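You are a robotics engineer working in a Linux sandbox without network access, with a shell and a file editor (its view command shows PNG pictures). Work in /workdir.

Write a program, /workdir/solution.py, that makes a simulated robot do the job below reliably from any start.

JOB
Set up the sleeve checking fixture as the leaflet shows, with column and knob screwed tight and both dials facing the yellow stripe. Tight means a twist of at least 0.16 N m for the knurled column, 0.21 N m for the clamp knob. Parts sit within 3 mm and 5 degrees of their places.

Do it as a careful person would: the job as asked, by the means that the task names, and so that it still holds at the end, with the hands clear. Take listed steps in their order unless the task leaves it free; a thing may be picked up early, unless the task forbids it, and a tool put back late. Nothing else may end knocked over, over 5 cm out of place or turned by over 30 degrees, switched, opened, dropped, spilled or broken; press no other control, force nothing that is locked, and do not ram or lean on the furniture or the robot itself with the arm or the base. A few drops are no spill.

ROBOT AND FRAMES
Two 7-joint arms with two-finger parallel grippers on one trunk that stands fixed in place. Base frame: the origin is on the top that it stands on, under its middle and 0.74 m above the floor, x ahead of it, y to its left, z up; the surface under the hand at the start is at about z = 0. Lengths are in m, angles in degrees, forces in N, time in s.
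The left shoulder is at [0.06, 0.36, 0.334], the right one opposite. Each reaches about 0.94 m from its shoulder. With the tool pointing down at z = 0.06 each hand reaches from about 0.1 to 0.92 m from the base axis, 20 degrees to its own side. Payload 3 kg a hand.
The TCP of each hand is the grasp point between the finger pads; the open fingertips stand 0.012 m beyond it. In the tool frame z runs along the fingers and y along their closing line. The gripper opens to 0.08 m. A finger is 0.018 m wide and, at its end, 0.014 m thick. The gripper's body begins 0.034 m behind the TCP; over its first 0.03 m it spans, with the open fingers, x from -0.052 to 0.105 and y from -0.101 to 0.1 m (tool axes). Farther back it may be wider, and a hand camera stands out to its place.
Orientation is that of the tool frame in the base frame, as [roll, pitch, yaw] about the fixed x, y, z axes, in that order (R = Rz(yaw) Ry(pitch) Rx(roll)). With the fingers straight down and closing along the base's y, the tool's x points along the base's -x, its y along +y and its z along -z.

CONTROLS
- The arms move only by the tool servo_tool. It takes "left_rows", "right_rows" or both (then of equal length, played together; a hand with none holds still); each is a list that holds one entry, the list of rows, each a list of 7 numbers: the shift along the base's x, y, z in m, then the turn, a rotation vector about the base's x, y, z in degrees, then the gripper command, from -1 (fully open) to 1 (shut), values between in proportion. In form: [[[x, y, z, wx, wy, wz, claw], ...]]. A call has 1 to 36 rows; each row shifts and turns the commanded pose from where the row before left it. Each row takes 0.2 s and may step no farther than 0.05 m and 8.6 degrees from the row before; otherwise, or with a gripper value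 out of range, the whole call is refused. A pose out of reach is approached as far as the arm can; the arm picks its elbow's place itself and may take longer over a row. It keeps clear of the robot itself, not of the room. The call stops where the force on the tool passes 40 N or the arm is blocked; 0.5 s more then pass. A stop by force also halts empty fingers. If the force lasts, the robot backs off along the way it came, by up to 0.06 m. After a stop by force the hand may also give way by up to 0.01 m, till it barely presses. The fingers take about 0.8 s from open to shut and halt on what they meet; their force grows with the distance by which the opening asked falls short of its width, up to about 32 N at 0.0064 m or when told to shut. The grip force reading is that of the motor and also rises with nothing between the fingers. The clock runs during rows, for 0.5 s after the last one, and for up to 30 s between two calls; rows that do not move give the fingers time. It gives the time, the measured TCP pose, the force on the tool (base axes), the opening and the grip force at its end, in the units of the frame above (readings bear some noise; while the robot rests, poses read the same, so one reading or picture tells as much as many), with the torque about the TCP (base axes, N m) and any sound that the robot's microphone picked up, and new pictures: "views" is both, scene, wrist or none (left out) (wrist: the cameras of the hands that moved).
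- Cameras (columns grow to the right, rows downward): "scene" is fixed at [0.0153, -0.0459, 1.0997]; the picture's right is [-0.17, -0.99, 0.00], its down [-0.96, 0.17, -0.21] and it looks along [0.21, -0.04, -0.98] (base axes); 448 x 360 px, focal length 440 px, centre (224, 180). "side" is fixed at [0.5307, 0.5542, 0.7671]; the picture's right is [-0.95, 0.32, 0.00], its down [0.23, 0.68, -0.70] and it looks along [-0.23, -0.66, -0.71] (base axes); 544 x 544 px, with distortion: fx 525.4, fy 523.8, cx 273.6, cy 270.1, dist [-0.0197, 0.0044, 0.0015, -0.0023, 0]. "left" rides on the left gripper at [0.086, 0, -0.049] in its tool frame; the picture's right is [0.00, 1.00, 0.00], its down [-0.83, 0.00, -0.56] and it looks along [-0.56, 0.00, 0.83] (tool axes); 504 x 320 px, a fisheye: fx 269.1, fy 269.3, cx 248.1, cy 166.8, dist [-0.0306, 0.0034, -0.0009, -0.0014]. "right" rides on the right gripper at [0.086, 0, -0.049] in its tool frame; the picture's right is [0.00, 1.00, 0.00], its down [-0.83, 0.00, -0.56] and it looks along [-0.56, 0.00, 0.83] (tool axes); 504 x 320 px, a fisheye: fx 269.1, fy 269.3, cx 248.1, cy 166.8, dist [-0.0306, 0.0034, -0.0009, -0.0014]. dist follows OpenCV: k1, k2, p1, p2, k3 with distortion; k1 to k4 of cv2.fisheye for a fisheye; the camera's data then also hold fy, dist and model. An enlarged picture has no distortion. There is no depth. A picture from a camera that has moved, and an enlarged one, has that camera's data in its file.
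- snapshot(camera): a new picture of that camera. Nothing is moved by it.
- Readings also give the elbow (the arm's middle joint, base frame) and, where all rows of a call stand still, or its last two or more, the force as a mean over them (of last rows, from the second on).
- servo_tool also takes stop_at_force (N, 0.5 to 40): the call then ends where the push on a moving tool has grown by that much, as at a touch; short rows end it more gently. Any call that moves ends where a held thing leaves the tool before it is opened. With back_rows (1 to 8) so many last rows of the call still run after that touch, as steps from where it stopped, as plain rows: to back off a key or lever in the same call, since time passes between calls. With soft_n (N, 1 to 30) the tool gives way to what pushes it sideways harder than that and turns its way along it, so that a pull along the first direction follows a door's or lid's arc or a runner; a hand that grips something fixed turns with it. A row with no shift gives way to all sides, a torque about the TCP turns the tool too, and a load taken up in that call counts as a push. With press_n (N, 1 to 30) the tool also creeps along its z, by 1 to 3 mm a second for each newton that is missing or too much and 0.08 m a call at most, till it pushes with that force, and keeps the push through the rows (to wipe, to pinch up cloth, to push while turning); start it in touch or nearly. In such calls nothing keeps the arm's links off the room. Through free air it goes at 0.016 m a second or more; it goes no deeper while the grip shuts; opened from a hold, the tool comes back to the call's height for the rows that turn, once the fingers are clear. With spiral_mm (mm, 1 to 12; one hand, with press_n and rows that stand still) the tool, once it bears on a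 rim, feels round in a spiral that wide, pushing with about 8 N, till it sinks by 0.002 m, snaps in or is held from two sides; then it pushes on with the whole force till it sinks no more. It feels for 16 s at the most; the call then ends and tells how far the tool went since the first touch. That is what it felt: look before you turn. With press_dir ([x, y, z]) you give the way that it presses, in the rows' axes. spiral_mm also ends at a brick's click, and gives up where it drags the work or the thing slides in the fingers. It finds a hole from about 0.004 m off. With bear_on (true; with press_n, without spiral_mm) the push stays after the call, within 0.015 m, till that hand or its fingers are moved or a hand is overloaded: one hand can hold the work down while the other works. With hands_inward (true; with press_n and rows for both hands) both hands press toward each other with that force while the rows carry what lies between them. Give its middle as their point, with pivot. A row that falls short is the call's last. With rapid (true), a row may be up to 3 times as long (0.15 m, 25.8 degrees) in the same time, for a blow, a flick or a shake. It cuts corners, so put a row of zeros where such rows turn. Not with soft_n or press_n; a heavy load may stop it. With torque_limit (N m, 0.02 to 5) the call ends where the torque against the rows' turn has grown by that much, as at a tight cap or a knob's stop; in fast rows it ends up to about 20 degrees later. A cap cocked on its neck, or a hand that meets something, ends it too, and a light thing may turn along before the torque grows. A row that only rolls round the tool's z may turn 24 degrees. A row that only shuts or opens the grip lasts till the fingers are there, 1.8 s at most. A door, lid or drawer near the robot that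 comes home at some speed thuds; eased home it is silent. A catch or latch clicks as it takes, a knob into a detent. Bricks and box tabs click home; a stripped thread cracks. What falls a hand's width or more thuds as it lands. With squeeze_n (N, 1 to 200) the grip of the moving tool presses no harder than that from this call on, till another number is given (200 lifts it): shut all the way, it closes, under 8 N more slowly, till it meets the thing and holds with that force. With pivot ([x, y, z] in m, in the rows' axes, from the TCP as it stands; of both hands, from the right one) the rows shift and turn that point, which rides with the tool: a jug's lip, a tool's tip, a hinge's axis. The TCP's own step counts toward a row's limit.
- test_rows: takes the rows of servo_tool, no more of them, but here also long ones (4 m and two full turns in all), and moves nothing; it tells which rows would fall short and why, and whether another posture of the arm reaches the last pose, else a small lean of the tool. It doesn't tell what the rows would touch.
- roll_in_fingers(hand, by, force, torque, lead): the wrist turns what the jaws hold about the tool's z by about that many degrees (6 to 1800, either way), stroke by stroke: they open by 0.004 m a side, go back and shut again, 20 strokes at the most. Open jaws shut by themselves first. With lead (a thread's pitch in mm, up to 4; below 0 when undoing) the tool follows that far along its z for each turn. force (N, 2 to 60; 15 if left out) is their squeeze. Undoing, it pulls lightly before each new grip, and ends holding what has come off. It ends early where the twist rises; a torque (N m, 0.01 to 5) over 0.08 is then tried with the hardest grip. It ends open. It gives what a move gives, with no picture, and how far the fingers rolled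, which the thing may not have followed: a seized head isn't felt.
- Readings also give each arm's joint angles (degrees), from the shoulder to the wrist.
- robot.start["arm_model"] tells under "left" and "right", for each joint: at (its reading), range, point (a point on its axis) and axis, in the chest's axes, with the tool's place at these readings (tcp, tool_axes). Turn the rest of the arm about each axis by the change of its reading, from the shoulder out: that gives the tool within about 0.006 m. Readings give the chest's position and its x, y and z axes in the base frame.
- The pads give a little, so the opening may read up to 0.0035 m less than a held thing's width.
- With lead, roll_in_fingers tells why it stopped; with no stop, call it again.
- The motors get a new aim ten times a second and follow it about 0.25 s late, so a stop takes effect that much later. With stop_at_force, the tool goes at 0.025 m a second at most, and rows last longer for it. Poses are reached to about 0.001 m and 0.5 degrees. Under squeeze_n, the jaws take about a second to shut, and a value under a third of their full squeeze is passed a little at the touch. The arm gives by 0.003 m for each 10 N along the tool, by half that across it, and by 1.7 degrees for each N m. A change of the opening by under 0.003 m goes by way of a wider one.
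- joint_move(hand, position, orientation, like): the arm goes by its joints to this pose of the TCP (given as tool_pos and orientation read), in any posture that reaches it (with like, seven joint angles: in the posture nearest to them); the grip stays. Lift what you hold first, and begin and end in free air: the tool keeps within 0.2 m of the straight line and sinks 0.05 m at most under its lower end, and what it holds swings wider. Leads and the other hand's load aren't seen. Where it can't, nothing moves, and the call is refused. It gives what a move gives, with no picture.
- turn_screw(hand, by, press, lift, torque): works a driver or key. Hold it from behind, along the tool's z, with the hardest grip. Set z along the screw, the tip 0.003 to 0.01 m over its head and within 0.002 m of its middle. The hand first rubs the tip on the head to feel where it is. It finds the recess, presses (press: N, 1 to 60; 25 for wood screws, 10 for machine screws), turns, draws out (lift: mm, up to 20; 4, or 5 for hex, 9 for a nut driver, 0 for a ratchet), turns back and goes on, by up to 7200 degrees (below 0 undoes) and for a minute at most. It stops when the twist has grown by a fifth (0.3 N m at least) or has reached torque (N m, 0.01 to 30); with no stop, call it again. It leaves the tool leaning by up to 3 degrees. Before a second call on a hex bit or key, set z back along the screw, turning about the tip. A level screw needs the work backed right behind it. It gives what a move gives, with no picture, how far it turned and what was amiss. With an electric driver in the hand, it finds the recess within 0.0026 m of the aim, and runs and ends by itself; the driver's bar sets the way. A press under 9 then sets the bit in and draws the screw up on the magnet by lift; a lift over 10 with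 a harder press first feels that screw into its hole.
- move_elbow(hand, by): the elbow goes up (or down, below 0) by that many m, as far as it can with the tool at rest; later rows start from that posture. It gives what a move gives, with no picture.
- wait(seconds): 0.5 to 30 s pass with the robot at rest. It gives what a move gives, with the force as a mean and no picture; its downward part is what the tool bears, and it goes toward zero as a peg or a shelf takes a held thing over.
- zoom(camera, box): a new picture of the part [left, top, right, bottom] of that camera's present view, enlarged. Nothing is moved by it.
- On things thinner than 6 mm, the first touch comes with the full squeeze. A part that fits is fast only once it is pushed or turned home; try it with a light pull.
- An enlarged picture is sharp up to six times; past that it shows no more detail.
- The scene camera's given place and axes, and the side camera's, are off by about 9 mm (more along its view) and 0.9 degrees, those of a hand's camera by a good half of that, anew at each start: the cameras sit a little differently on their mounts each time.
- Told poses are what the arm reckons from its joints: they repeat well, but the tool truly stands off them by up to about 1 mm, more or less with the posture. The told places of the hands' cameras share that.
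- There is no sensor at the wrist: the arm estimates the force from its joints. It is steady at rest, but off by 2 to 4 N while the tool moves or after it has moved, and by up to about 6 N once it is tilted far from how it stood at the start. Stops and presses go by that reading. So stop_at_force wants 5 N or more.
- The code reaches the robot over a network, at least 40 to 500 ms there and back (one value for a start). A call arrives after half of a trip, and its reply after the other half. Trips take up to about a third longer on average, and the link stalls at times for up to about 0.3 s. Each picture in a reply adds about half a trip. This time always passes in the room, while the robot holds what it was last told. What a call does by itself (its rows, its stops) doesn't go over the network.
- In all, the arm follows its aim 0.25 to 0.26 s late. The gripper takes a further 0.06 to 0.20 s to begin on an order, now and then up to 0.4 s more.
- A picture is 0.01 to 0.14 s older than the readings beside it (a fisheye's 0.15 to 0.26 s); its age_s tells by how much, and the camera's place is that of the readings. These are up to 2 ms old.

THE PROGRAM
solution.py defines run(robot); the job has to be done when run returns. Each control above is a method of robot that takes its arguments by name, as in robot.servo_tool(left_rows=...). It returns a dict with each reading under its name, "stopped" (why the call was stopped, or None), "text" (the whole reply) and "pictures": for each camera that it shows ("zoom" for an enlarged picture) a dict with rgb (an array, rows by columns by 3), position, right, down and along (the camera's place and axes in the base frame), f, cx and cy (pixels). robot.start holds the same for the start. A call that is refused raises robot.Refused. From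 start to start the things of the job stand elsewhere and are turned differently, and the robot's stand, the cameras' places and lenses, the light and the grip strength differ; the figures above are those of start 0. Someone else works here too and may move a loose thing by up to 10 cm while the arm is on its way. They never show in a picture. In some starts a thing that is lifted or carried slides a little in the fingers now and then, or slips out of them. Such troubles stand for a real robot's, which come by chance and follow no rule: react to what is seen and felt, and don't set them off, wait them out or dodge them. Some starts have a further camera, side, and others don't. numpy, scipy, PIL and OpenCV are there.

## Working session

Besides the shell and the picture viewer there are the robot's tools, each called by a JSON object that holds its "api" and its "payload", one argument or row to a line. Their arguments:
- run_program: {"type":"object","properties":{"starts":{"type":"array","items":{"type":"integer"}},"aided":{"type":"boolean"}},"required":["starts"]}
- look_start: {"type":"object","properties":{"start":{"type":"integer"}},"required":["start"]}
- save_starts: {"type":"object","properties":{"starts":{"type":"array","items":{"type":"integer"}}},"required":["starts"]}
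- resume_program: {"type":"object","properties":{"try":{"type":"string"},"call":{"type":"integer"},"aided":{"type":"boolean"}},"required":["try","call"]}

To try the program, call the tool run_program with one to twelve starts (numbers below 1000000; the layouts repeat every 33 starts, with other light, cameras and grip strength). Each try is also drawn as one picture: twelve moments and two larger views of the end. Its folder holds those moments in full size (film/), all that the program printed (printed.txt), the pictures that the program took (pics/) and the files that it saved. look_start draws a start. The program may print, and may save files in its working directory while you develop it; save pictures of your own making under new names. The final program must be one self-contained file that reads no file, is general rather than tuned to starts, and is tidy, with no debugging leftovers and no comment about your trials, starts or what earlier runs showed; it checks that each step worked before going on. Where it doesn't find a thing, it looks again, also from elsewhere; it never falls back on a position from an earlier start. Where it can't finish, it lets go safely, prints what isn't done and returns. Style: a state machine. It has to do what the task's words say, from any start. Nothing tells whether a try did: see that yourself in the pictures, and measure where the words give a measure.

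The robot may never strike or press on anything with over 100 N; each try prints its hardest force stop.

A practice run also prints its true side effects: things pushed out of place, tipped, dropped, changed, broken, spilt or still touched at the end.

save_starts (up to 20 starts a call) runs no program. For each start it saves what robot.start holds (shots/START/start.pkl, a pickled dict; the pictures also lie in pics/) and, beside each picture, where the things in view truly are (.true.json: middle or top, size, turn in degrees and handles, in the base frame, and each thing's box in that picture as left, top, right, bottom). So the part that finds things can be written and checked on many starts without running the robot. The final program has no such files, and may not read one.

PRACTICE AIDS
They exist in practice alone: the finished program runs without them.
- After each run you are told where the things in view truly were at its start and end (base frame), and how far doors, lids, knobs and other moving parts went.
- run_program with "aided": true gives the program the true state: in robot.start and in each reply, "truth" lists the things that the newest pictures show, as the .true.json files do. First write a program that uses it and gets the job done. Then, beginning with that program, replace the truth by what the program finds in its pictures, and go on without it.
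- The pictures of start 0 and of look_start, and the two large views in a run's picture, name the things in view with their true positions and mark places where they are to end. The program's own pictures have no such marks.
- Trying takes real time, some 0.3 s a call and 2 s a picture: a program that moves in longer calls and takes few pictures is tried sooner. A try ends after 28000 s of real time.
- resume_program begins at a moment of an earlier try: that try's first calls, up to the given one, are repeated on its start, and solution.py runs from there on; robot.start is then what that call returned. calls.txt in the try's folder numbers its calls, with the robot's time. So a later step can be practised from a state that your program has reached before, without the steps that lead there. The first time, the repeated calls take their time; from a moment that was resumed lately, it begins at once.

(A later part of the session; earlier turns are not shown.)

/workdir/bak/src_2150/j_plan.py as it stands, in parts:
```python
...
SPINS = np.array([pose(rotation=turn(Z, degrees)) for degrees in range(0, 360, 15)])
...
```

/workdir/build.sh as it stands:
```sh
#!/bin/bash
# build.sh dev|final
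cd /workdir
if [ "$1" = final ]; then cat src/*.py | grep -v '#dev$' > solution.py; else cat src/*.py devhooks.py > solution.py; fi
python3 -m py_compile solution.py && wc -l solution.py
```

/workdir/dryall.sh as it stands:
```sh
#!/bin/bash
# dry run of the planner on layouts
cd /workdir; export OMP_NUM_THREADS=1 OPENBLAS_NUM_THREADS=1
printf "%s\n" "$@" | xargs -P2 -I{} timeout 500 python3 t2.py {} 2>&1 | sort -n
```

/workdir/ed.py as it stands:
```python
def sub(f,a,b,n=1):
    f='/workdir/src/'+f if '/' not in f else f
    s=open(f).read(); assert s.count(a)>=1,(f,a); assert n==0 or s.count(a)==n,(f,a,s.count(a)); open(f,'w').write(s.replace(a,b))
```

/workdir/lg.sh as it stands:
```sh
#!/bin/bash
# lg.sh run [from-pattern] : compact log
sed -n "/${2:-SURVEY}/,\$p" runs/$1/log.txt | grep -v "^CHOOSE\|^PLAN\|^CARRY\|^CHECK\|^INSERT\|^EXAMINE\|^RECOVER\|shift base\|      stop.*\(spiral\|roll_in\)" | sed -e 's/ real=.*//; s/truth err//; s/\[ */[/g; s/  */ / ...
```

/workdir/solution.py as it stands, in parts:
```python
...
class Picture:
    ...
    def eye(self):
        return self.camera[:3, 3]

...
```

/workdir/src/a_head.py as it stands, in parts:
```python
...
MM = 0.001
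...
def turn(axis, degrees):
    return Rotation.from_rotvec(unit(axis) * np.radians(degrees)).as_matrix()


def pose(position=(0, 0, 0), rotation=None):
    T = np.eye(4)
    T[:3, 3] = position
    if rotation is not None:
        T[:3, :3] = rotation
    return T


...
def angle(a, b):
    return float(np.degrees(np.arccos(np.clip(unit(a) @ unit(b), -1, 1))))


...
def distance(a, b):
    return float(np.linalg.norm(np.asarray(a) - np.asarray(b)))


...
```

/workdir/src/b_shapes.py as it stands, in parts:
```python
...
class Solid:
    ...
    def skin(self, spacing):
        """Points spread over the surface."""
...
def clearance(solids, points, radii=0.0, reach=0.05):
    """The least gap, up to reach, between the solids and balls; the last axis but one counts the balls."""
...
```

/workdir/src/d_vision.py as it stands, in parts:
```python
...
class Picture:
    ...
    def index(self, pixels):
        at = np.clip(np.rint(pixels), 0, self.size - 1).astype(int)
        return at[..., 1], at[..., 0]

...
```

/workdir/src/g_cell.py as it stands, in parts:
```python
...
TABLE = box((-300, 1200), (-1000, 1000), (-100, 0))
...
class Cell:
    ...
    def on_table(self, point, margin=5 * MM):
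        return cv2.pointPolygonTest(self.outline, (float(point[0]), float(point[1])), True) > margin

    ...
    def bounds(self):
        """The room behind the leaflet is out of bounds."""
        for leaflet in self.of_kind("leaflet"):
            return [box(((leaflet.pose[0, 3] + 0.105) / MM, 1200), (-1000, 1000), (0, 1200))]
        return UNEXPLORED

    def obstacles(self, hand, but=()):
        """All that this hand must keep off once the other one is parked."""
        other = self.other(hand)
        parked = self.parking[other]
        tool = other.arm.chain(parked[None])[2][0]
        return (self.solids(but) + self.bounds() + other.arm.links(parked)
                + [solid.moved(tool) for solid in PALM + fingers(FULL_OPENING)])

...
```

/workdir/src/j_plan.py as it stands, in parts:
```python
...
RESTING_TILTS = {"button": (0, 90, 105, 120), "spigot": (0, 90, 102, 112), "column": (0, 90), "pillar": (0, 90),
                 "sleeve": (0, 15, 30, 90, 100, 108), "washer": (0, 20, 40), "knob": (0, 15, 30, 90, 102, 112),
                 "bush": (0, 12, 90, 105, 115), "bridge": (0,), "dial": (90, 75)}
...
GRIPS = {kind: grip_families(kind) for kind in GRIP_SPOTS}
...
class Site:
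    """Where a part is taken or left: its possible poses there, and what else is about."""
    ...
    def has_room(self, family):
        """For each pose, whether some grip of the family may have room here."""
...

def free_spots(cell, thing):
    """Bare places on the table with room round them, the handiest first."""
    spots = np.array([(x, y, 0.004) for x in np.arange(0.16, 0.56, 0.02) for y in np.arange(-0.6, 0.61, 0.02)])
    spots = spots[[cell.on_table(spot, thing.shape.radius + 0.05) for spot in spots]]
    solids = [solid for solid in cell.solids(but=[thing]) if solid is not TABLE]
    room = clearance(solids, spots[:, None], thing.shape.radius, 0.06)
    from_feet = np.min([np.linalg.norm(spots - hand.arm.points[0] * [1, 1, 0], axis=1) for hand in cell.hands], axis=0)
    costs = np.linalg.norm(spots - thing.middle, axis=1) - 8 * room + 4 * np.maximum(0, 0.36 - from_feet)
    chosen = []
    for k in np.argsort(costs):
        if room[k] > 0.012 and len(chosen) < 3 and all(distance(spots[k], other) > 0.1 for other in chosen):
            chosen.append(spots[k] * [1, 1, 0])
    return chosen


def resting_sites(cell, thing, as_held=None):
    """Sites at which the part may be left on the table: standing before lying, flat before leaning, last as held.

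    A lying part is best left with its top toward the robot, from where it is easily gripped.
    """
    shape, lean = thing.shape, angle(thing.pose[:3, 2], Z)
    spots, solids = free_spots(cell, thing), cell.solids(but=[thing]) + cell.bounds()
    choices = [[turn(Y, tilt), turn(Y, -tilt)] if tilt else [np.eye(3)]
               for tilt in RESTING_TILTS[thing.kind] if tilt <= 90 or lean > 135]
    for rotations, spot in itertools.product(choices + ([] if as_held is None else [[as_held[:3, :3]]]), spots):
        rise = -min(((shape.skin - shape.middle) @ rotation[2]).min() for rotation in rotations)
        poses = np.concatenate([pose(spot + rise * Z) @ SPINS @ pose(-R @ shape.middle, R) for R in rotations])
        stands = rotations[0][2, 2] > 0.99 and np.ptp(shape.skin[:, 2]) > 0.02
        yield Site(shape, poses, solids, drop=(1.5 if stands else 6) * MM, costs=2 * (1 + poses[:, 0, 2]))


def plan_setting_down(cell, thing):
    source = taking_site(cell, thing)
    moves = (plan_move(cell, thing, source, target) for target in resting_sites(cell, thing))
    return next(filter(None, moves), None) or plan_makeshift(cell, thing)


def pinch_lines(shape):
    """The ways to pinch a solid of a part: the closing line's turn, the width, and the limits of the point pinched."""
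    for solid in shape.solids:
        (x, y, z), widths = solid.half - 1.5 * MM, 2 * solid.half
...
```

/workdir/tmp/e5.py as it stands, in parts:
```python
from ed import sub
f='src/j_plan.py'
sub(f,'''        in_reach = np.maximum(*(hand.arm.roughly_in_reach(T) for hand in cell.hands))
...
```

```bash
cd /workdir && export PYTHONPATH=.:$PYTHONPATH OMP_NUM_THREADS=1 OPENBLAS_NUM_THREADS=1 && cat > tmp/e1.py <<'EOF'
from ed import sub
import re
s=open('src/j_plan.py').read()
a=s.index('def free_spots'); b=s.index('def plan_setting_down')
s=s[:a]+'''def free_spots(cell, thing):
    """Bare places on the table with room round them, the handiest first; chance varies the choice a little."""
    spots = np.array([(x, y, 0.004) for x in np.arange(0.16, 0.56, 0.02) for y in np.arange(-0.6, 0.61, 0.02)])
    spots = spots[[cell.on_table(spot, thing.shape.radius + 0.05) for spot in spots]]
    solids = [solid for solid in cell.solids(but=[thing]) if solid is not TABLE]
    room = clearance(solids, spots[:, None], thing.shape.radius, 0.1)
    from_feet = np.min([np.linalg.norm(spots - hand.arm.points[0] * [1, 1, 0], axis=1) for hand in cell.hands], axis=0)
    costs = np.linalg.norm(spots - thing.middle, axis=1) - 8 * room + 4 * np.maximum(0, 0.38 - from_feet)
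    chosen = []
    for k in np.argsort(costs + cell.hands[0].random.uniform(0, 0.15, len(costs))):
        if room[k] > 0.012 and len(chosen) < 3 and all(distance(spots[k], other) > 0.1 for other in chosen):
            chosen.append(spots[k] * [1, 1, 0])
    return chosen


def poses_on_table(shape, spot, rotations):
    rise = -min(((shape.skin - shape.middle) @ rotation[2]).min() for rotation in rotations)
    return np.concatenate([pose(spot + rise * Z) @ SPINS @ pose(-R @ shape.middle, R) for R in rotations])


def either_side(tilt):
    return [turn(Y, tilt), turn(Y, -tilt)] if tilt else [np.eye(3)]


def costs_of_lying(cell, thing, spot, solids):
    """For each way to lie at a spot: how far from along its axis the part can then be gripped, and how awkwardly."""
    site = Site(thing.shape, poses_on_table(thing.shape, spot, either_side(90)), solids, True)
    costs = np.full(len(site.poses), 40.0)
    families = (family for family in GRIPS[thing.kind] if site.has_room(family).any())
    for family, hand in itertools.product(itertools.islice(families, 4), cell.hands):
        reach = site.reach(hand, family, cell.obstacles(hand, but=[thing]))
        costs = np.minimum(costs, reach + abs(family[0].tilt) / 3)
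    if thing.kind != "dial":
        costs = np.minimum(costs, np.roll(costs.reshape(2, -1)[::-1], len(SPINS) // 2, axis=1).ravel())
    return costs


def resting_sites(cell, thing, as_held=None):
    """Sites at which the part may be left on the table: standing before lying, flat before leaning, last as held."""
    shape, lean = thing.shape, angle(thing.pose[:3, 2], Z)
    spots, solids = free_spots(cell, thing), cell.solids(but=[thing]) + cell.bounds()
    tilts = [tilt for tilt in RESTING_TILTS[thing.kind] if tilt <= 90 or lean > 135]
    tall = np.ptp(shape.skin[:, 2]) > 0.02
    for tilt, spot in itertools.product([tilt for tilt in tilts if tilt < 45], spots):
        yield Site(shape, poses_on_table(shape, spot, either_side(tilt)), solids,
                   drop=(1.5 if tall and not tilt else 6) * MM)
    if max(tilts) > 45:
        rated = sorted(((costs_of_lying(cell, thing, spot, solids), spot) for spot in spots), key=lambda v: v[0].min())
        for tilt, (costs, spot) in itertools.product([tilt for tilt in tilts if tilt > 45], rated):
            yield Site(shape, poses_on_table(shape, spot, either_side(tilt)), solids, drop=6 * MM,
                       costs=costs - costs.min())
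    for spot in spots if as_held is not None else ():
        poses = poses_on_table(shape, spot, [as_held[:3, :3]])
        yield Site(shape, poses, solids, drop=6 * MM, costs=2 * (1 + poses[:, 0, 2]))


'''+s[b:]
open('src/j_plan.py','w').write(s)
EOF
python3 tmp/e1.py; ./dryall.sh 7 9 11 17 31 32
```

```text
7 but but>TABLE/120:c26 but>TABLE/-66:5s but/-42 but/54:c19 spi col pil/10 sle bri>TABLE bri was kno bus bus dia>TABLE/120 dia>TABLE/120:c21:6s dia/-42 dia/-36 turn:45 turn:-59 [35s]
9 but>TABLE:10s but but>TABLE/-80 but/20 but/-42 spi>TABLE/-66:7s spi/-36 col>TABLE/-10 col pil sle bri was kno>TABLE/30 kno bus/-30 bus dia>TABLE:23s dia/-90:c20 dia/-36 turn:45 turn:150 [64s]
11 but>TABLE/-80:6s but but/-20:6s but/-42 spi/10 col pil sle bri was kno>TABLE/10 kno bus bus dia>TABLE:21s dia/-36 dia>TABLE:15s dia/-36 turn:-134 turn:-134 [63s]
17 bus>TABLE but/72:c25 but but spi col>TABLE/-36 col pil sle/54 bri/36 was/-10 kno bus bus dia>TABLE:27s dia/-48 dia/-42 turn:-119 turn:-44 [56s]
31 but>TABLE:15s but but>TABLE/90 but/-42 but spi col pil>TABLE/60 pil/10 sle/-20 bri/20 was>TABLE:7s was kno bus bus dia>TABLE:24s dia/-80:c21 dia/-36 turn:-119 turn:-134 [65s]
32 but but but>TABLE:11s but>TABLE/60 but/-42 spi col pil sle bri was dia>TABLE:16s kno>TABLE:7s kno bus bus dia>TABLE:18s dia>TABLE:17s dia/-54 dia/-80:c21 turn:-119 turn:-44 [92s]
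```

```bash
cd /workdir && ls runs | sed 's/_.*//' | uniq -c | tail -22 | tr '\n' ' '; echo; free -m; ./dryall.sh 14 24; ./build.sh dev
```

```text
      1 009       1 010       1 011       1 012       4 013       2 014       2 015       1 016       2 017       2 018       1 019       1 020       4 021      11 022      11 023      11 024       1 025       1 026       4 027       1 028       1 029       1 030 
               total        used        free      shared  buff/cache   available
Mem:            3984         355        3468          13         394        3629
Swap:              0           0           0
14 but but but/-30 spi/30 col pil sle/20 bri was kno bus bus/20 dia>TABLE:26s dia>TABLE:22s dia/-42 dia/-36 turn:-44 turn:45 [67s]
24 but but but spi col>TABLE/30 col pil sle/10 bri FAIL(washer@[0.046, 0.452, 0.007] for washer 2s) dia>TABLE:22s kno bus bus dia/-54 dia/-36 turn:-134 turn:30 [36s]
2611 solution.py
```

{"api": "run_program", "payload": {
  "starts": [0,4,12,7,14,28,9,17],
  "aided": true
}}

```text
start 0: the program ran to its end; ended at 1582 s after 806 calls; force stops 0; side effects: none; picture: runs/031_start0/film.png
truly, at the start (base frame, m): rest button middle [0.171, -0.06, 0.012], turned -28.0 degrees; rest button middle [0.483, 0.202, 0.012], turned 168.0 degrees; rest button middle [0.565, 0.208, 0.012], turned -107.0 degrees; centring spigot middle [0.187, -0.004, 0.017], turned -80.0 degrees; guide pillar middle [0.308, 0.283, 0.05], turned -97.0 degrees; master sleeve middle [0.067, -0.219, 0.015], turned 56.0 degrees; gauge bridge middle [0.227, -0.458, 0.017], turned -139.0 degrees; thick washer middle [0.453, -0.473, 0.012], turned -103.0 degrees; stem bush middle [0.461, 0.078, 0.01], turned -121.0 degrees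; dial gauge middle [0.196, -0.144, 0.009], turned 12.0 degrees; stem bush middle [0.231, -0.071, 0.01], turned -106.0 degrees; dial gauge middle [0.405, -0.554, 0.009], turned -85.0 degrees; knurled column middle [0.24, -0.213, 0.045], turned -146.0 degrees; clamp knob middle [0.565, -0.294, 0.01], turned -63.0 degrees; fixture leaflet middle [0.611, -0.036, 0.133], turned -90.0 degrees; gauge parts board middle [0.345, -0.375, 0.024], turned -90.0 degrees
truly, at the end (base frame, m): rest button middle [0.312, -0.08, 0.021], turned -103.0 degrees; rest button middle [0.354, -0.056, 0.021], turned -12.0 degrees; rest button middle [0.354, -0.104, 0.021], turned 104.0 degrees; centring spigot middle [0.34, -0.08, 0.026], turned -65.0 degrees; guide pillar middle [0.34, -0.156, 0.053], turned -157.0 degrees; master sleeve middle [0.34, -0.08, 0.048], turned -4.0 degrees; gauge bridge middle [0.34, -0.08, 0.086], turned 90.0 degrees; thick washer middle [0.341, -0.004, 0.096], turned -148.0 degrees; stem bush middle [0.34, -0.106, 0.091], turned 120.0 degrees; dial gauge middle [0.34, -0.053, 0.11], turned -90.0 degrees; stem bush middle [0.34, -0.053, 0.091], turned -165.0 degrees; dial gauge middle [0.34, -0.106, 0.11], turned -90.0 degrees; knurled column middle [0.34, -0.004, 0.067], turned 169.0 degrees; clamp knob middle [0.34, -0.004, 0.11], turned 163.0 degrees
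The fixture is set up.

start 4: the program ran to its end; ended at 3941 s after 1038 calls; force stops 0; side effects: none; picture: runs/031_start4/film.png
truly, at the start (base frame, m): rest button middle [0.476, 0.204, 0.012], turned 136.0 degrees; rest button middle [0.45, 0.052, 0.012], turned -84.0 degrees; rest button middle [0.119, 0.254, 0.012], turned 59.0 degrees; centring spigot middle [0.477, -0.123, 0.017], turned -147.0 degrees; guide pillar middle [0.325, 0.183, 0.05], turned -98.0 degrees; master sleeve middle [0.543, -0.44, 0.015], turned -95.0 degrees; gauge bridge middle [0.185, -0.207, 0.01], turned -61.0 degrees; thick washer middle [0.315, -0.257, 0.01], turned 54.0 degrees; stem bush middle [0.492, 0.253, 0.01], turned -86.0 degrees; dial gauge middle [0.375, -0.405, 0.017], turned -161.0 degrees; stem bush middle [0.215, -0.019, 0.01], turned 169.0 degrees; dial gauge middle [0.272, -0.494, 0.017], turned 7.0 degrees; knurled column middle [0.173, -0.583, 0.045], turned 65.0 degrees; clamp knob middle [0.422, -0.311, 0.018], turned -71.0 degrees; fixture leaflet middle [0.614, -0.13, 0.133], turned -90.0 degrees; gauge parts board middle [0.327, -0.414, 0.024], turned -91.0 degrees
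truly, at the end (base frame, m): rest button middle [0.354, -0.106, 0.021], turned 92.0 degrees; rest button middle [0.312, -0.13, 0.021], turned 50.0 degrees; rest button middle [0.354, -0.154, 0.021], turned 92.0 degrees; centring spigot middle [0.34, -0.13, 0.026], turned -12.0 degrees; guide pillar middle [0.34, -0.206, 0.053], turned 38.0 degrees; master sleeve middle [0.34, -0.129, 0.048], turned -60.0 degrees; gauge bridge middle [0.34, -0.13, 0.086], turned 90.0 degrees; thick washer middle [0.34, -0.054, 0.096], turned 68.0 degrees; stem bush middle [0.339, -0.156, 0.091], turned 20.0 degrees; dial gauge middle [0.339, -0.156, 0.11], turned -90.0 degrees; stem bush middle [0.339, -0.103, 0.091], turned 78.0 degrees; dial gauge middle [0.339, -0.103, 0.11], turned -90.0 degrees; knurled column middle [0.34, -0.054, 0.067], turned -11.0 degrees; clamp knob middle [0.34, -0.054, 0.11], turned 13.0 degrees; gauge parts board middle [0.327, -0.414, 0.024], turned -91.0 degrees
The fixture is set up.

start 12: the program ran to its end; ended at 1694 s after 819 calls; force stops 0; side effects: none; picture: runs/031_start12/film.png
truly, at the start (base frame, m): rest button middle [0.469, 0.064, 0.012], turned 95.0 degrees; rest button middle [0.211, 0.245, 0.012], turned -78.0 degrees; rest button middle [0.429, -0.112, 0.012], turned -157.0 degrees; centring spigot middle [0.548, 0.241, 0.017], turned 67.0 degrees; guide pillar middle [0.345, 0.25, 0.05], turned -90.0 degrees; master sleeve middle [0.452, -0.211, 0.015], turned 156.0 degrees; gauge bridge middle [0.19, -0.183, 0.006], turned -132.0 degrees; thick washer middle [0.473, -0.442, 0.009], turned -53.0 degrees; stem bush middle [0.224, 0.14, 0.01], turned -88.0 degrees; dial gauge middle [0.412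, -0.465, 0.024], turned -97.0 degrees; stem bush middle [0.241, -0.05, 0.01], turned -32.0 degrees; dial gauge middle [0.276, -0.542, 0.009], turned -21.0 degrees; knurled column middle [0.19, 0.036, 0.045], turned 1.0 degrees; clamp knob middle [0.329, -0.369, 0.018], turned 135.0 degrees; fixture leaflet middle [0.602, -0.133, 0.133], turned -90.0 degrees; pin block middle [0.34, 0.2, 0.01], turned -90.0 degrees
truly, at the end (base frame, m): rest button middle [0.354, -0.056, 0.021], turned 79.0 degrees; rest button middle [0.354, -0.104, 0.021], turned 16.0 degrees; rest button middle [0.312, -0.08, 0.021], turned -7.0 degrees; centring spigot middle [0.34, -0.08, 0.026], turned 22.0 degrees; guide pillar middle [0.34, -0.156, 0.053], turned 135.0 degrees; master sleeve middle [0.34, -0.08, 0.048], turned 51.0 degrees; gauge bridge middle [0.34, -0.079, 0.086], turned 90.0 degrees; thick washer middle [0.34, -0.004, 0.096], turned 40.0 degrees; stem bush middle [0.34, -0.106, 0.091], turned -23.0 degrees; dial gauge middle [0.34, -0.053, 0.11], turned -90.0 degrees; stem bush middle [0.34, -0.053, 0.091], turned -120.0 degrees; dial gauge middle [0.339, -0.106, 0.11], turned -90.0 degrees; knurled column middle [0.34, -0.004, 0.067], turned 150.0 degrees; clamp knob middle [0.34, -0.004, 0.11], turned -7.0 degrees
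The fixture is set up.

start 7: the program ran to its end; ended at 3395 s after 1556 calls; force stops 1, the hardest at 40 N; side effects: none; picture: runs/031_start7/film.png
truly, at the start (base frame, m): rest button middle [0.26, 0.293, 0.007], turned -89.0 degrees; rest button middle [0.434, 0.201, 0.012], turned -151.0 degrees; rest button middle [0.171, 0.408, 0.012], turned 28.0 degrees; centring spigot middle [0.446, 0.115, 0.017], turned 37.0 degrees; guide pillar middle [0.345, 0.5, 0.05], turned -90.0 degrees; master sleeve middle [0.423, -0.009, 0.023], turned -112.0 degrees; gauge bridge middle [0.205, -0.088, 0.006], turned -89.0 degrees; thick washer middle [0.525, -0.206, 0.004], turned 66.0 degrees; stem bush middle [0.526, 0.422, 0.01], turned 10.0 degrees; dial gauge middle [0.394, -0.179, 0.024], turned 93.0 degrees; stem bush middle [0.474, 0.254, 0.01], turned -18.0 degrees; dial gauge middle [0.253, -0.297, 0.009], turned -101.0 degrees; knurled column middle [0.555, -0.121, 0.045], turned 133.0 degrees; clamp knob middle [0.418, -0.303, 0.01], turned 38.0 degrees; fixture leaflet middle [0.614, 0.17, 0.133], turned -90.0 degrees; pin block middle [0.34, 0.45, 0.01], turned -90.0 degrees
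truly, at the end (base frame, m): rest button middle [0.354, 0.195, 0.021], turned 26.0 degrees; rest button middle [0.312, 0.17, 0.021], turned 44.0 degrees; rest button middle [0.354, 0.146, 0.021], turned -62.0 degrees; centring spigot middle [0.34, 0.17, 0.026], turned -157.0 degrees; guide pillar middle [0.34, 0.094, 0.053], turned -165.0 degrees; master sleeve middle [0.34, 0.17, 0.048], turned -97.0 degrees; gauge bridge middle [0.339, 0.17, 0.086], turned 90.0 degrees; thick washer middle [0.34, 0.246, 0.096], turned -45.0 degrees; stem bush middle [0.34, 0.144, 0.091], turned 169.0 degrees; dial gauge middle [0.34, 0.196, 0.11], turned -90.0 degrees; stem bush middle [0.34, 0.196, 0.091], turned 69.0 degrees; dial gauge middle [0.34, 0.144, 0.11], turned -90.0 degrees; knurled column middle [0.34, 0.246, 0.067], turned 178.0 degrees; clamp knob middle [0.34, 0.246, 0.11], turned 67.0 degrees; pin block middle [0.34, 0.45, 0.01], turned -90.0 degrees
The fixture is set up.

start 14: the program ran to its end; ended at 669 s after 380 calls; force stops 0; side effects: none; picture: runs/031_start14/film.png
truly, at the start (base frame, m): rest button middle [0.223, 0.312, 0.012], turned -47.0 degrees; rest button middle [0.19, 0.116, 0.012], turned 51.0 degrees; rest button middle [0.223, 0.1, 0.012], turned 7.0 degrees; centring spigot middle [0.087, 0.137, 0.017], turned 106.0 degrees; guide pillar middle [0.365, 0.383, 0.05], turned -90.0 degrees; master sleeve middle [0.246, -0.401, 0.015], turned -91.0 degrees; gauge bridge middle [0.137, -0.14, 0.015], turned 6.0 degrees; thick washer middle [0.453, -0.373, 0.004], turned 83.0 degrees; stem bush middle [0.442, 0.186, 0.01], turned -112.0 degrees; dial gauge middle [0.199, -0.064, 0.017], turned 42.0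 degrees; stem bush middle [0.336, 0.468, 0.01], turned 38.0 degrees; dial gauge middle [0.188, -0.03, 0.024], turned 31.0 degrees; knurled column middle [0.234, 0.048, 0.045], turned -13.0 degrees; clamp knob middle [0.527, -0.223, 0.01], turned 24.0 degrees; fixture leaflet middle [0.614, 0.07, 0.133], turned -90.0 degrees; pin block middle [0.36, 0.333, 0.01], turned -90.0 degrees
truly, at the end (base frame, m): rest button middle [0.354, 0.046, 0.021], turned 2.0 degrees; rest button middle [0.354, 0.094, 0.021], turned -9.0 degrees; rest button middle [0.312, 0.07, 0.021], turned 106.0 degrees; centring spigot middle [0.088, 0.138, 0.017], turned 106.0 degrees; guide pillar middle [0.365, 0.383, 0.05], turned -90.0 degrees; master sleeve middle [0.246, -0.401, 0.015], turned -91.0 degrees; gauge bridge middle [0.137, -0.14, 0.015], turned 6.0 degrees; thick washer middle [0.453, -0.373, 0.004], turned 83.0 degrees; stem bush middle [0.442, 0.186, 0.01], turned -112.0 degrees; dial gauge middle [0.199, -0.064, 0.017], turned 42.0 degrees; stem bush middle [0.336, 0.468, 0.01], turned 38.0 degrees; dial gauge middle [0.188, -0.03, 0.024], turned 31.0 degrees; knurled column middle [0.234, 0.048, 0.045], turned -13.0 degrees; clamp knob middle [0.527, -0.223, 0.01], turned 24.0 degrees
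Not done: spigot, column, pillar, sleeve, bridge, washer, knob, bush, bush, dial, dial (no free way for the right arm).

start 28: the program ran to its end; ended at 2862 s after 705 calls; force stops 0; side effects: none; picture: runs/031_start28/film.png
truly, at the start (base frame, m): rest button middle [0.218, 0.502, 0.012], turned 148.0 degrees; rest button middle [0.198, 0.186, 0.012], turned -43.0 degrees; rest button middle [0.112, 0.249, 0.012], turned -19.0 degrees; centring spigot middle [0.436, 0.068, 0.017], turned 104.0 degrees; guide pillar middle [0.351, 0.38, 0.05], turned -77.0 degrees; master sleeve middle [0.573, -0.221, 0.015], turned 178.0 degrees; gauge bridge middle [0.322, -0.183, 0.014], turned 81.0 degrees; thick washer middle [0.418, -0.348, 0.011], turned 129.0 degrees; stem bush middle [0.171, 0.382, 0.01], turned 19.0 degrees; dial gauge middle [0.18, -0.22, 0.009], turned -72.0 degrees; stem bush middle [0.44, 0.135, 0.01], turned -81.0 degrees; dial gauge middle [0.472, 0.001, 0.009], turned 86.0 degrees; knurled column middle [0.255, -0.398, 0.045], turned -108.0 degrees; clamp knob middle [0.147, -0.138, 0.01], turned 119.0 degrees; fixture leaflet middle [0.615, 0.07, 0.133], turned -90.0 degrees; gauge parts board middle [0.345, -0.225, 0.024], turned -90.0 degrees
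truly, at the end (base frame, m): rest button middle [0.354, 0.046, 0.021], turned 77.0 degrees; rest button middle [0.312, 0.07, 0.021], turned -59.0 degrees; rest button middle [0.354, 0.094, 0.021], turned 100.0 degrees; centring spigot middle [0.34, 0.07, 0.026], turned -1.0 degrees; guide pillar middle [0.352, 0.38, 0.05], turned -77.0 degrees; master sleeve middle [0.573, -0.221, 0.015], turned 178.0 degrees; gauge bridge middle [0.322, -0.183, 0.014], turned 81.0 degrees; thick washer middle [0.418, -0.348, 0.011], turned 129.0 degrees; stem bush middle [0.171, 0.382, 0.01], turned 19.0 degrees; dial gauge middle [0.18, -0.22, 0.009], turned -72.0 degrees; stem bush middle [0.44, 0.135, 0.01], turned -81.0 degrees; dial gauge middle [0.472, 0.001, 0.009], turned 86.0 degrees; knurled column middle [0.34, 0.146, 0.067], turned 17.0 degrees; clamp knob middle [0.147, -0.138, 0.01], turned 119.0 degrees
Not done: pillar, sleeve, bridge, washer, knob, bush, bush, dial, dial (no free way for the right arm).

start 9: the program ran to its end; ended at 3244 s after 1613 calls; force stops 0; side effects: none; picture: runs/031_start9/film.png
truly, at the start (base frame, m): rest button middle [0.232, 0.162, 0.012], turned 115.0 degrees; rest button middle [0.287, 0.529, 0.012], turned -122.0 degrees; rest button middle [0.428, 0.361, 0.017], turned 53.0 degrees; centring spigot middle [0.227, 0.111, 0.019], turned -102.0 degrees; guide pillar middle [0.367, 0.376, 0.05], turned -94.0 degrees; master sleeve middle [0.455, -0.386, 0.015], turned -62.0 degrees; gauge bridge middle [0.216, -0.108, 0.006], turned -118.0 degrees; thick washer middle [0.246, -0.007, 0.004], turned 36.0 degrees; stem bush middle [0.201, 0.357, 0.01], turned -45.0 degrees; dial gauge middle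 [0.594, -0.271, 0.009], turned 162.0 degrees; stem bush middle [0.526, 0.467, 0.01], turned -168.0 degrees; dial gauge middle [0.486, -0.096, 0.017], turned 39.0 degrees; knurled column middle [0.21, -0.242, 0.045], turned -47.0 degrees; clamp knob middle [0.296, -0.335, 0.018], turned 27.0 degrees; fixture leaflet middle [0.615, 0.076, 0.133], turned -91.0 degrees; gauge parts board middle [0.367, -0.22, 0.024], turned -89.0 degrees
truly, at the end (base frame, m): rest button middle [0.312, 0.07, 0.021], turned -126.0 degrees; rest button middle [0.354, 0.094, 0.021], turned 164.0 degrees; rest button middle [0.428, 0.361, 0.017], turned 53.0 degrees; centring spigot middle [0.227, 0.111, 0.019], turned -102.0 degrees; guide pillar middle [0.367, 0.376, 0.05], turned -94.0 degrees; master sleeve middle [0.455, -0.386, 0.015], turned -62.0 degrees; gauge bridge middle [0.216, -0.108, 0.006], turned -118.0 degrees; thick washer middle [0.246, -0.007, 0.004], turned 36.0 degrees; stem bush middle [0.201, 0.357, 0.01], turned -45.0 degrees; dial gauge middle [0.594, -0.271, 0.009], turned 162.0 degrees; stem bush middle [0.526, 0.467, 0.01], turned -168.0 degrees; dial gauge middle [0.486, -0.096, 0.017], turned 39.0 degrees; knurled column middle [0.21, -0.242, 0.045], turned -47.0 degrees; clamp knob middle [0.296, -0.335, 0.018], turned 27.0 degrees
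Not done: button, spigot, column, pillar, sleeve, bridge, washer, knob, bush, bush, dial, dial (no button was found).

start 17: the program ran to its end; ended at 1423 s after 674 calls; force stops 0; side effects: none; picture: runs/031_start17/film.png
truly, at the start (base frame, m): rest button middle [0.136, -0.028, 0.012], turned 111.0 degrees; rest button middle [0.461, 0.057, 0.007], turned 94.0 degrees; rest button middle [0.557, 0.182, 0.012], turned -110.0 degrees; centring spigot middle [0.48, 0.182, 0.017], turned 175.0 degrees; guide pillar middle [0.345, 0.2, 0.05], turned -90.0 degrees; master sleeve middle [0.084, -0.474, 0.015], turned 129.0 degrees; gauge bridge middle [0.228, -0.324, 0.014], turned -168.0 degrees; thick washer middle [0.193, -0.201, 0.004], turned 21.0 degrees; stem bush middle [0.222, -0.058, 0.01], turned 11.0 degrees; dial gauge middle [0.353, -0.265, 0.014], turned 94.0 degrees; stem bush middle [0.148, 0.116, 0.01], turned 77.0 degrees; dial gauge middle [0.526, -0.396, 0.009], turned 33.0 degrees; knurled column middle [0.412, -0.596, 0.013], turned -1.0 degrees; clamp knob middle [0.424, -0.319, 0.018], turned 162.0 degrees; fixture leaflet middle [0.604, -0.1, 0.133], turned -90.0 degrees; pin block middle [0.34, 0.15, 0.01], turned -90.0 degrees
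truly, at the end (base frame, m): rest button middle [0.312, -0.13, 0.021], turned -144.0 degrees; rest button middle [0.354, -0.154, 0.021], turned 147.0 degrees; rest button middle [0.354, -0.106, 0.021], turned 84.0 degrees; centring spigot middle [0.34, -0.13, 0.026], turned 39.0 degrees; guide pillar middle [0.34, -0.206, 0.053], turned 120.0 degrees; master sleeve middle [0.084, -0.474, 0.015], turned 129.0 degrees; gauge bridge middle [0.228, -0.324, 0.014], turned -168.0 degrees; thick washer middle [0.193, -0.201, 0.004], turned 21.0 degrees; stem bush middle [0.222, -0.058, 0.01], turned 11.0 degrees; dial gauge middle [0.353, -0.265, 0.014], turned 94.0 degrees; stem bush middle [0.148, 0.116, 0.01], turned 77.0 degrees; dial gauge middle [0.526, -0.396, 0.009], turned 33.0 degrees; knurled column middle [0.34, -0.054, 0.067], turned 113.0 degrees; clamp knob middle [0.424, -0.319, 0.018], turned 162.0 degrees; gauge parts board middle [0.345, -0.425, 0.024], turned -90.0 degrees
Not done: sleeve, bridge, washer, knob, bush, bush, dial, dial (the sleeve could not be put in its place).
```

```bash
cd /workdir; ./lg.sh 031_start14 "TAKE" | awk '!(s[$0]++)' | tail -22; echo ------; tail -8 runs/031_start14/trace.txt | cut -c1-330; echo; echo ------; ./lg.sh 031_start28 "SCREW" | awk '!(s[$0]++)' | tail -22; tail -4 runs/031_start28/trace.txt | cut -c1-330
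```

```text
 seated button [0.1 -0.1 -0. ] 0.3 0.56 [1.] [82] | [0.4 -0.3 1.3] tilt 0 yaw -9.0
 examine button 0.82 [0.223 0.312 0.012] -> [0.2234 0.3119 0.012 ] tilt 0 [83, 84] [83, 84] False | [0.4 -0.1 0. ] tilt 0 yaw -47.0
TAKE button t=546
 plan right tilt 30 cost 10.2 open 8.0 to_seat True pad [-15.7 0. 25.8] leave [0.3534 0.045 0.0392]
 shift button [0.4 0.1 0.2] 0.78 85
 closed 12.7 [-2.1 0.3 1.6]
 hold button [1. 0.2 -0.4] [0.1 0.4 0.1] 0.69 86 13.0
 hold button [0.4 0.1 -0.3] [0. -0.1 0. ] 0.73 87 13.0
 down 2.0 drop 1.5 False [0.3 -0. ] [-3.4 -2.1 6.1]
 seated button [0.3 0. 0.5] 0.6 0.52 [1.] [88] | [-0.1 -0.5 2. ] tilt 0 yaw 2.0
 examine spigot 0.89 [0.088 0.137 0.017] -> [0.0882 0.1365 0.0185] tilt 0 [89, 90] [89, 90] False | [1.2 -0.5 1.5] tilt 0 yaw 106.0
TAKE spigot t=600
 plan right tilt -20 cost 10.0 open 8.0 to_seat True pad [12. 0. 28.6] leave [0.3382 0.0699 0.04 ]
 !! TAKE the right arm does not reach there
 examine spigot 0.89 [0.088 0.137 0.017] -> [0.088 0.1366 0.0182] tilt 0 [91, 92] [91, 92] False | [1. -0.4 1.2] tilt 0 yaw 106.0
TAKE spigot t=615
 plan right tilt 10 cost 10.2 open 8.0 to_seat True pad [-8.1 0. 29.6] leave [0.3412 0.0723 0.0396]
 shift spigot [0.1 0.4 0.4] 0.69 93
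 closed 36.5 [0.3 0.3 -0.2]
 !! CARRY no free way for the right arm
GIVE_UP spigot t=642
END 528
------
657.0 right servo_tool {'sum': [0.0, 0.0, 115.7, 0.0, 0.0, 0.0], 'n': 6, 'claw': -0.08} -> [0.0849, 0.1395, 0.1462] [179.7, -10.3, 135.3] F [0.5, -0.1, -0.5] [-0.03, 0.04, -0.24] gap 0.0434 q [5.5, 40.0, 75.3, 138.0, -54.9, 37.2, -193.7] 
657.8 left servo_tool {'sum': [0.0, 0.0, 0.0, 0.0, 0.0, 0.0], 'n': 1, 'claw': -1.0} -> [0.359, 0.4995, 0.4502] [-180.0, 0.0, -155.0] F [-2.9, 1.6, -1.7] [-0.12, -0.07, 0.02] gap 0.0799 q [-24.7, -41.9, -0.2, 139.2, -0.2, 82.6, 0.2] 
658.6 left servo_tool {'sum': [0.0, 0.0, 0.0, 0.0, 0.0, 0.0], 'n': 1, 'claw': -1.0} -> [0.359, 0.4995, 0.4502] [-180.0, 0.0, -155.0] F [-3.0, 1.9, -1.9] [-0.15, -0.09, 0.03] gap 0.0799 q [-24.7, -41.9, -0.2, 139.2, -0.2, 82.6, 0.2] 
660.9 right servo_tool {'sum': [0.0, 0.0, 213.4, 0.0, 0.0, 0.0], 'n': 8, 'claw': -0.08} -> [0.0857, 0.1397, 0.3594] [-179.9, -10.4, 135.2] F [-0.1, -1.1, 0.1] [-0.02, -0.08, -0.2] gap 0.0434 q [-13.7, 46.1, 111.3, 128.1, -40.0, 67.4, -198.8] 
661.8 right servo_tool {'sum': [0.0, 0.0, 0.0, 0.0, 0.0, 0.0], 'n': 1, 'claw': -0.08} -> [0.0855, 0.1398, 0.3591] [-179.9, -10.4, 135.2] F [0.1, -1.4, 0.3] [0.04, -0.11, -0.13] gap 0.0434 q [-13.7, 46.1, 111.2, 128.0, -40.0, 67.3, -198.8] 
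663.5 right joint_move {'position': [0.135, 0.078, 0.353], 'orientation': [-175.0, 4.0, 104.0]} -> [0.1354, 0.0779, 0.3532] [-175.6, 4.4, 103.9] F [-0.5, -1.4, -0.9] [-0.01, -0.02, 0.0] gap 0.0434 q [-21.2, 46.5, 115.1, 128.5, -36.9, 82.8, -171.9] 
666.4 right joint_move {'position': [0.396, -0.199, 0.222], 'orientation': [142.0, -13.0, -46.0]} -> [0.3967, -0.1994, 0.2216] [141.9, -13.1, -45.8] F [-3.2, -0.1, 2.0] [-0.16, -0.4, 0.24] gap 0.0434 q [-24.8, 2.5, 59.1, 133.8, -18.3, 82.7, -86.1] 
669.3 right joint_move {'position': [0.359, -0.499, 0.45], 'orientation': [180.0, 0.0, 155.0]} -> [0.3587, -0.4993, 0.45] [179.8, 0.1, 155.1] F [0.1, -1.0, -0.4] [0.23, 0.08, -0.27] gap 0.0434 q [-24.9, -42.0, -0.2, 139.3, 0.1, 82.6, -0.1] 

------
 roll 6.5 0.9 [0.09, -0.26, -0.06] None {'fingers rolled': 720.0, 'strokes': 6}
 seated column [0.1 0.2 0.8] 0.9 0.6 [0.87] [148] | [-0.8 -0.4 0.1] tilt 0 yaw 17.0
 roll 7.3 0.2 [0.22, -0.2, 0.04] None {'fingers rolled': 720.0, 'strokes': 6}
 seated column [0.1 0.2 0.8] 1.1 0.61 [0.88] [149] | [-0.8 -0.4 0.3] tilt 0 yaw 17.0
 roll 7.6 0.6 [0.15, -0.06, 0.07] None {'fingers rolled': 720.0, 'strokes': 6}
 seated column [0.1 0.2 0.9] 1.0 0.63 [0.88] [150] | [-0.8 -0.4 0.3] tilt 0 yaw 17.0
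 roll 7.5 0.9 [0.05, -0.1, 0.0] None {'fingers rolled': 720.0, 'strokes': 6}
 seated column [0.1 0.1 1. ] 1.1 0.62 [0.88] [151] | [-0.8 -0.4 0.4] tilt 0 yaw 17.0
 roll 6.0 0.3 [-0.06, -0.06, 0.0] the twist at the wrist rose to the torque asked for {'fingers rolled': 140.0, 'strokes': 4}
 seated column [0.1 0.1 0.9] 0.8 0.62 [0.87] [152] | [-0.8 -0.4 0.5] tilt 0 yaw 17.0
 roll 5.2 0.2 [0.02, 0.01, -0.03] the twist at the wrist rose to the torque asked for {'fingers rolled': 206.0, 'strokes': 4}
 seated column [0.1 0.2 0.8] 1.0 0.63 [0.86] [153] | [-0.8 -0.4 0.4] tilt 0 yaw 17.0
 seated column [0.1 -0.1 0.4] 0.8 0.64 [1.] [154] | [-0.8 -0.4 0.3] tilt 0 yaw 17.0
 examine pillar 0.66 [0.351 0.379 0.05 ] -> [0.3507 0.3793 0.0506] tilt 0 [155, 156] [155, 156] False | [-0.3 -0.7 0.6] tilt 0 yaw -77.0
TAKE pillar t=2809
 plan right tilt 0 cost 0.8 open 8.0 to_seat True pad [0. 0. 65.] leave [0.3396 -0.0064 0.074 ]
 shift pillar [0.6 0.1 -0.1] 0.6 157
 closed 19.7 [0.7 -0.7 2.1]
 !! CARRY no free way for the right arm
GIVE_UP pillar t=2836
 exc right joint_move it found no way there; nothing moved
END 1376
2855.8 right joint_move {'position': [0.497, 0.246, 0.335], 'orientation': [180.0, -0.0, 14.0]} -> [0.496, 0.2453, 0.3351] [179.5, 0.0, 14.3] F [-0.2, -0.1, 1.6] [-0.05, -0.09, -0.1] gap 0.0258 q [50.7, 40.3, 6.1, 58.9, -4.4, 81.2, -138.3] 
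2857.3 right joint_move {'position': [0.575, 0.068, 0.424], 'orientation': [180.0, -1.0, -31.0]} -> [0.5753, 0.067, 0.4252] [179.6, -0.5, -31.6] F [0.5, 0.0, 1.7] [-0.02, -0.06, -0.12] gap 0.0258 q [38.1, 21.1, 2.2, 76.1, -1.4, 83.0, -108.0] 
2859.6 right joint_move {'position': [0.514, -0.275, 0.509], 'orientation': [-179.0, -1.0, -125.0]} -> [0.5137, -0.2761, 0.5087] [-179.3, -1.2, -124.9] F [0.0, -0.4, 1.6] [0.04, -0.04, 0.01] gap 0.0258 q [7.5, -17.1, 3.0, 111.0, -0.4, 86.4, -44.7] 
2861.6 right joint_move {'position': [0.359, -0.499, 0.45], 'orientation': [180.0, 0.0, 155.0]} -> [0.3585, -0.5005, 0.4497] [-179.9, 0.1, 155.1] F [0.8, -0.1, 1.5] [0.14, 0.04, -0.04] gap 0.0258 q [-24.8, -41.9, -0.2, 139.3, -0.3, 82.5, -0.1] 
```

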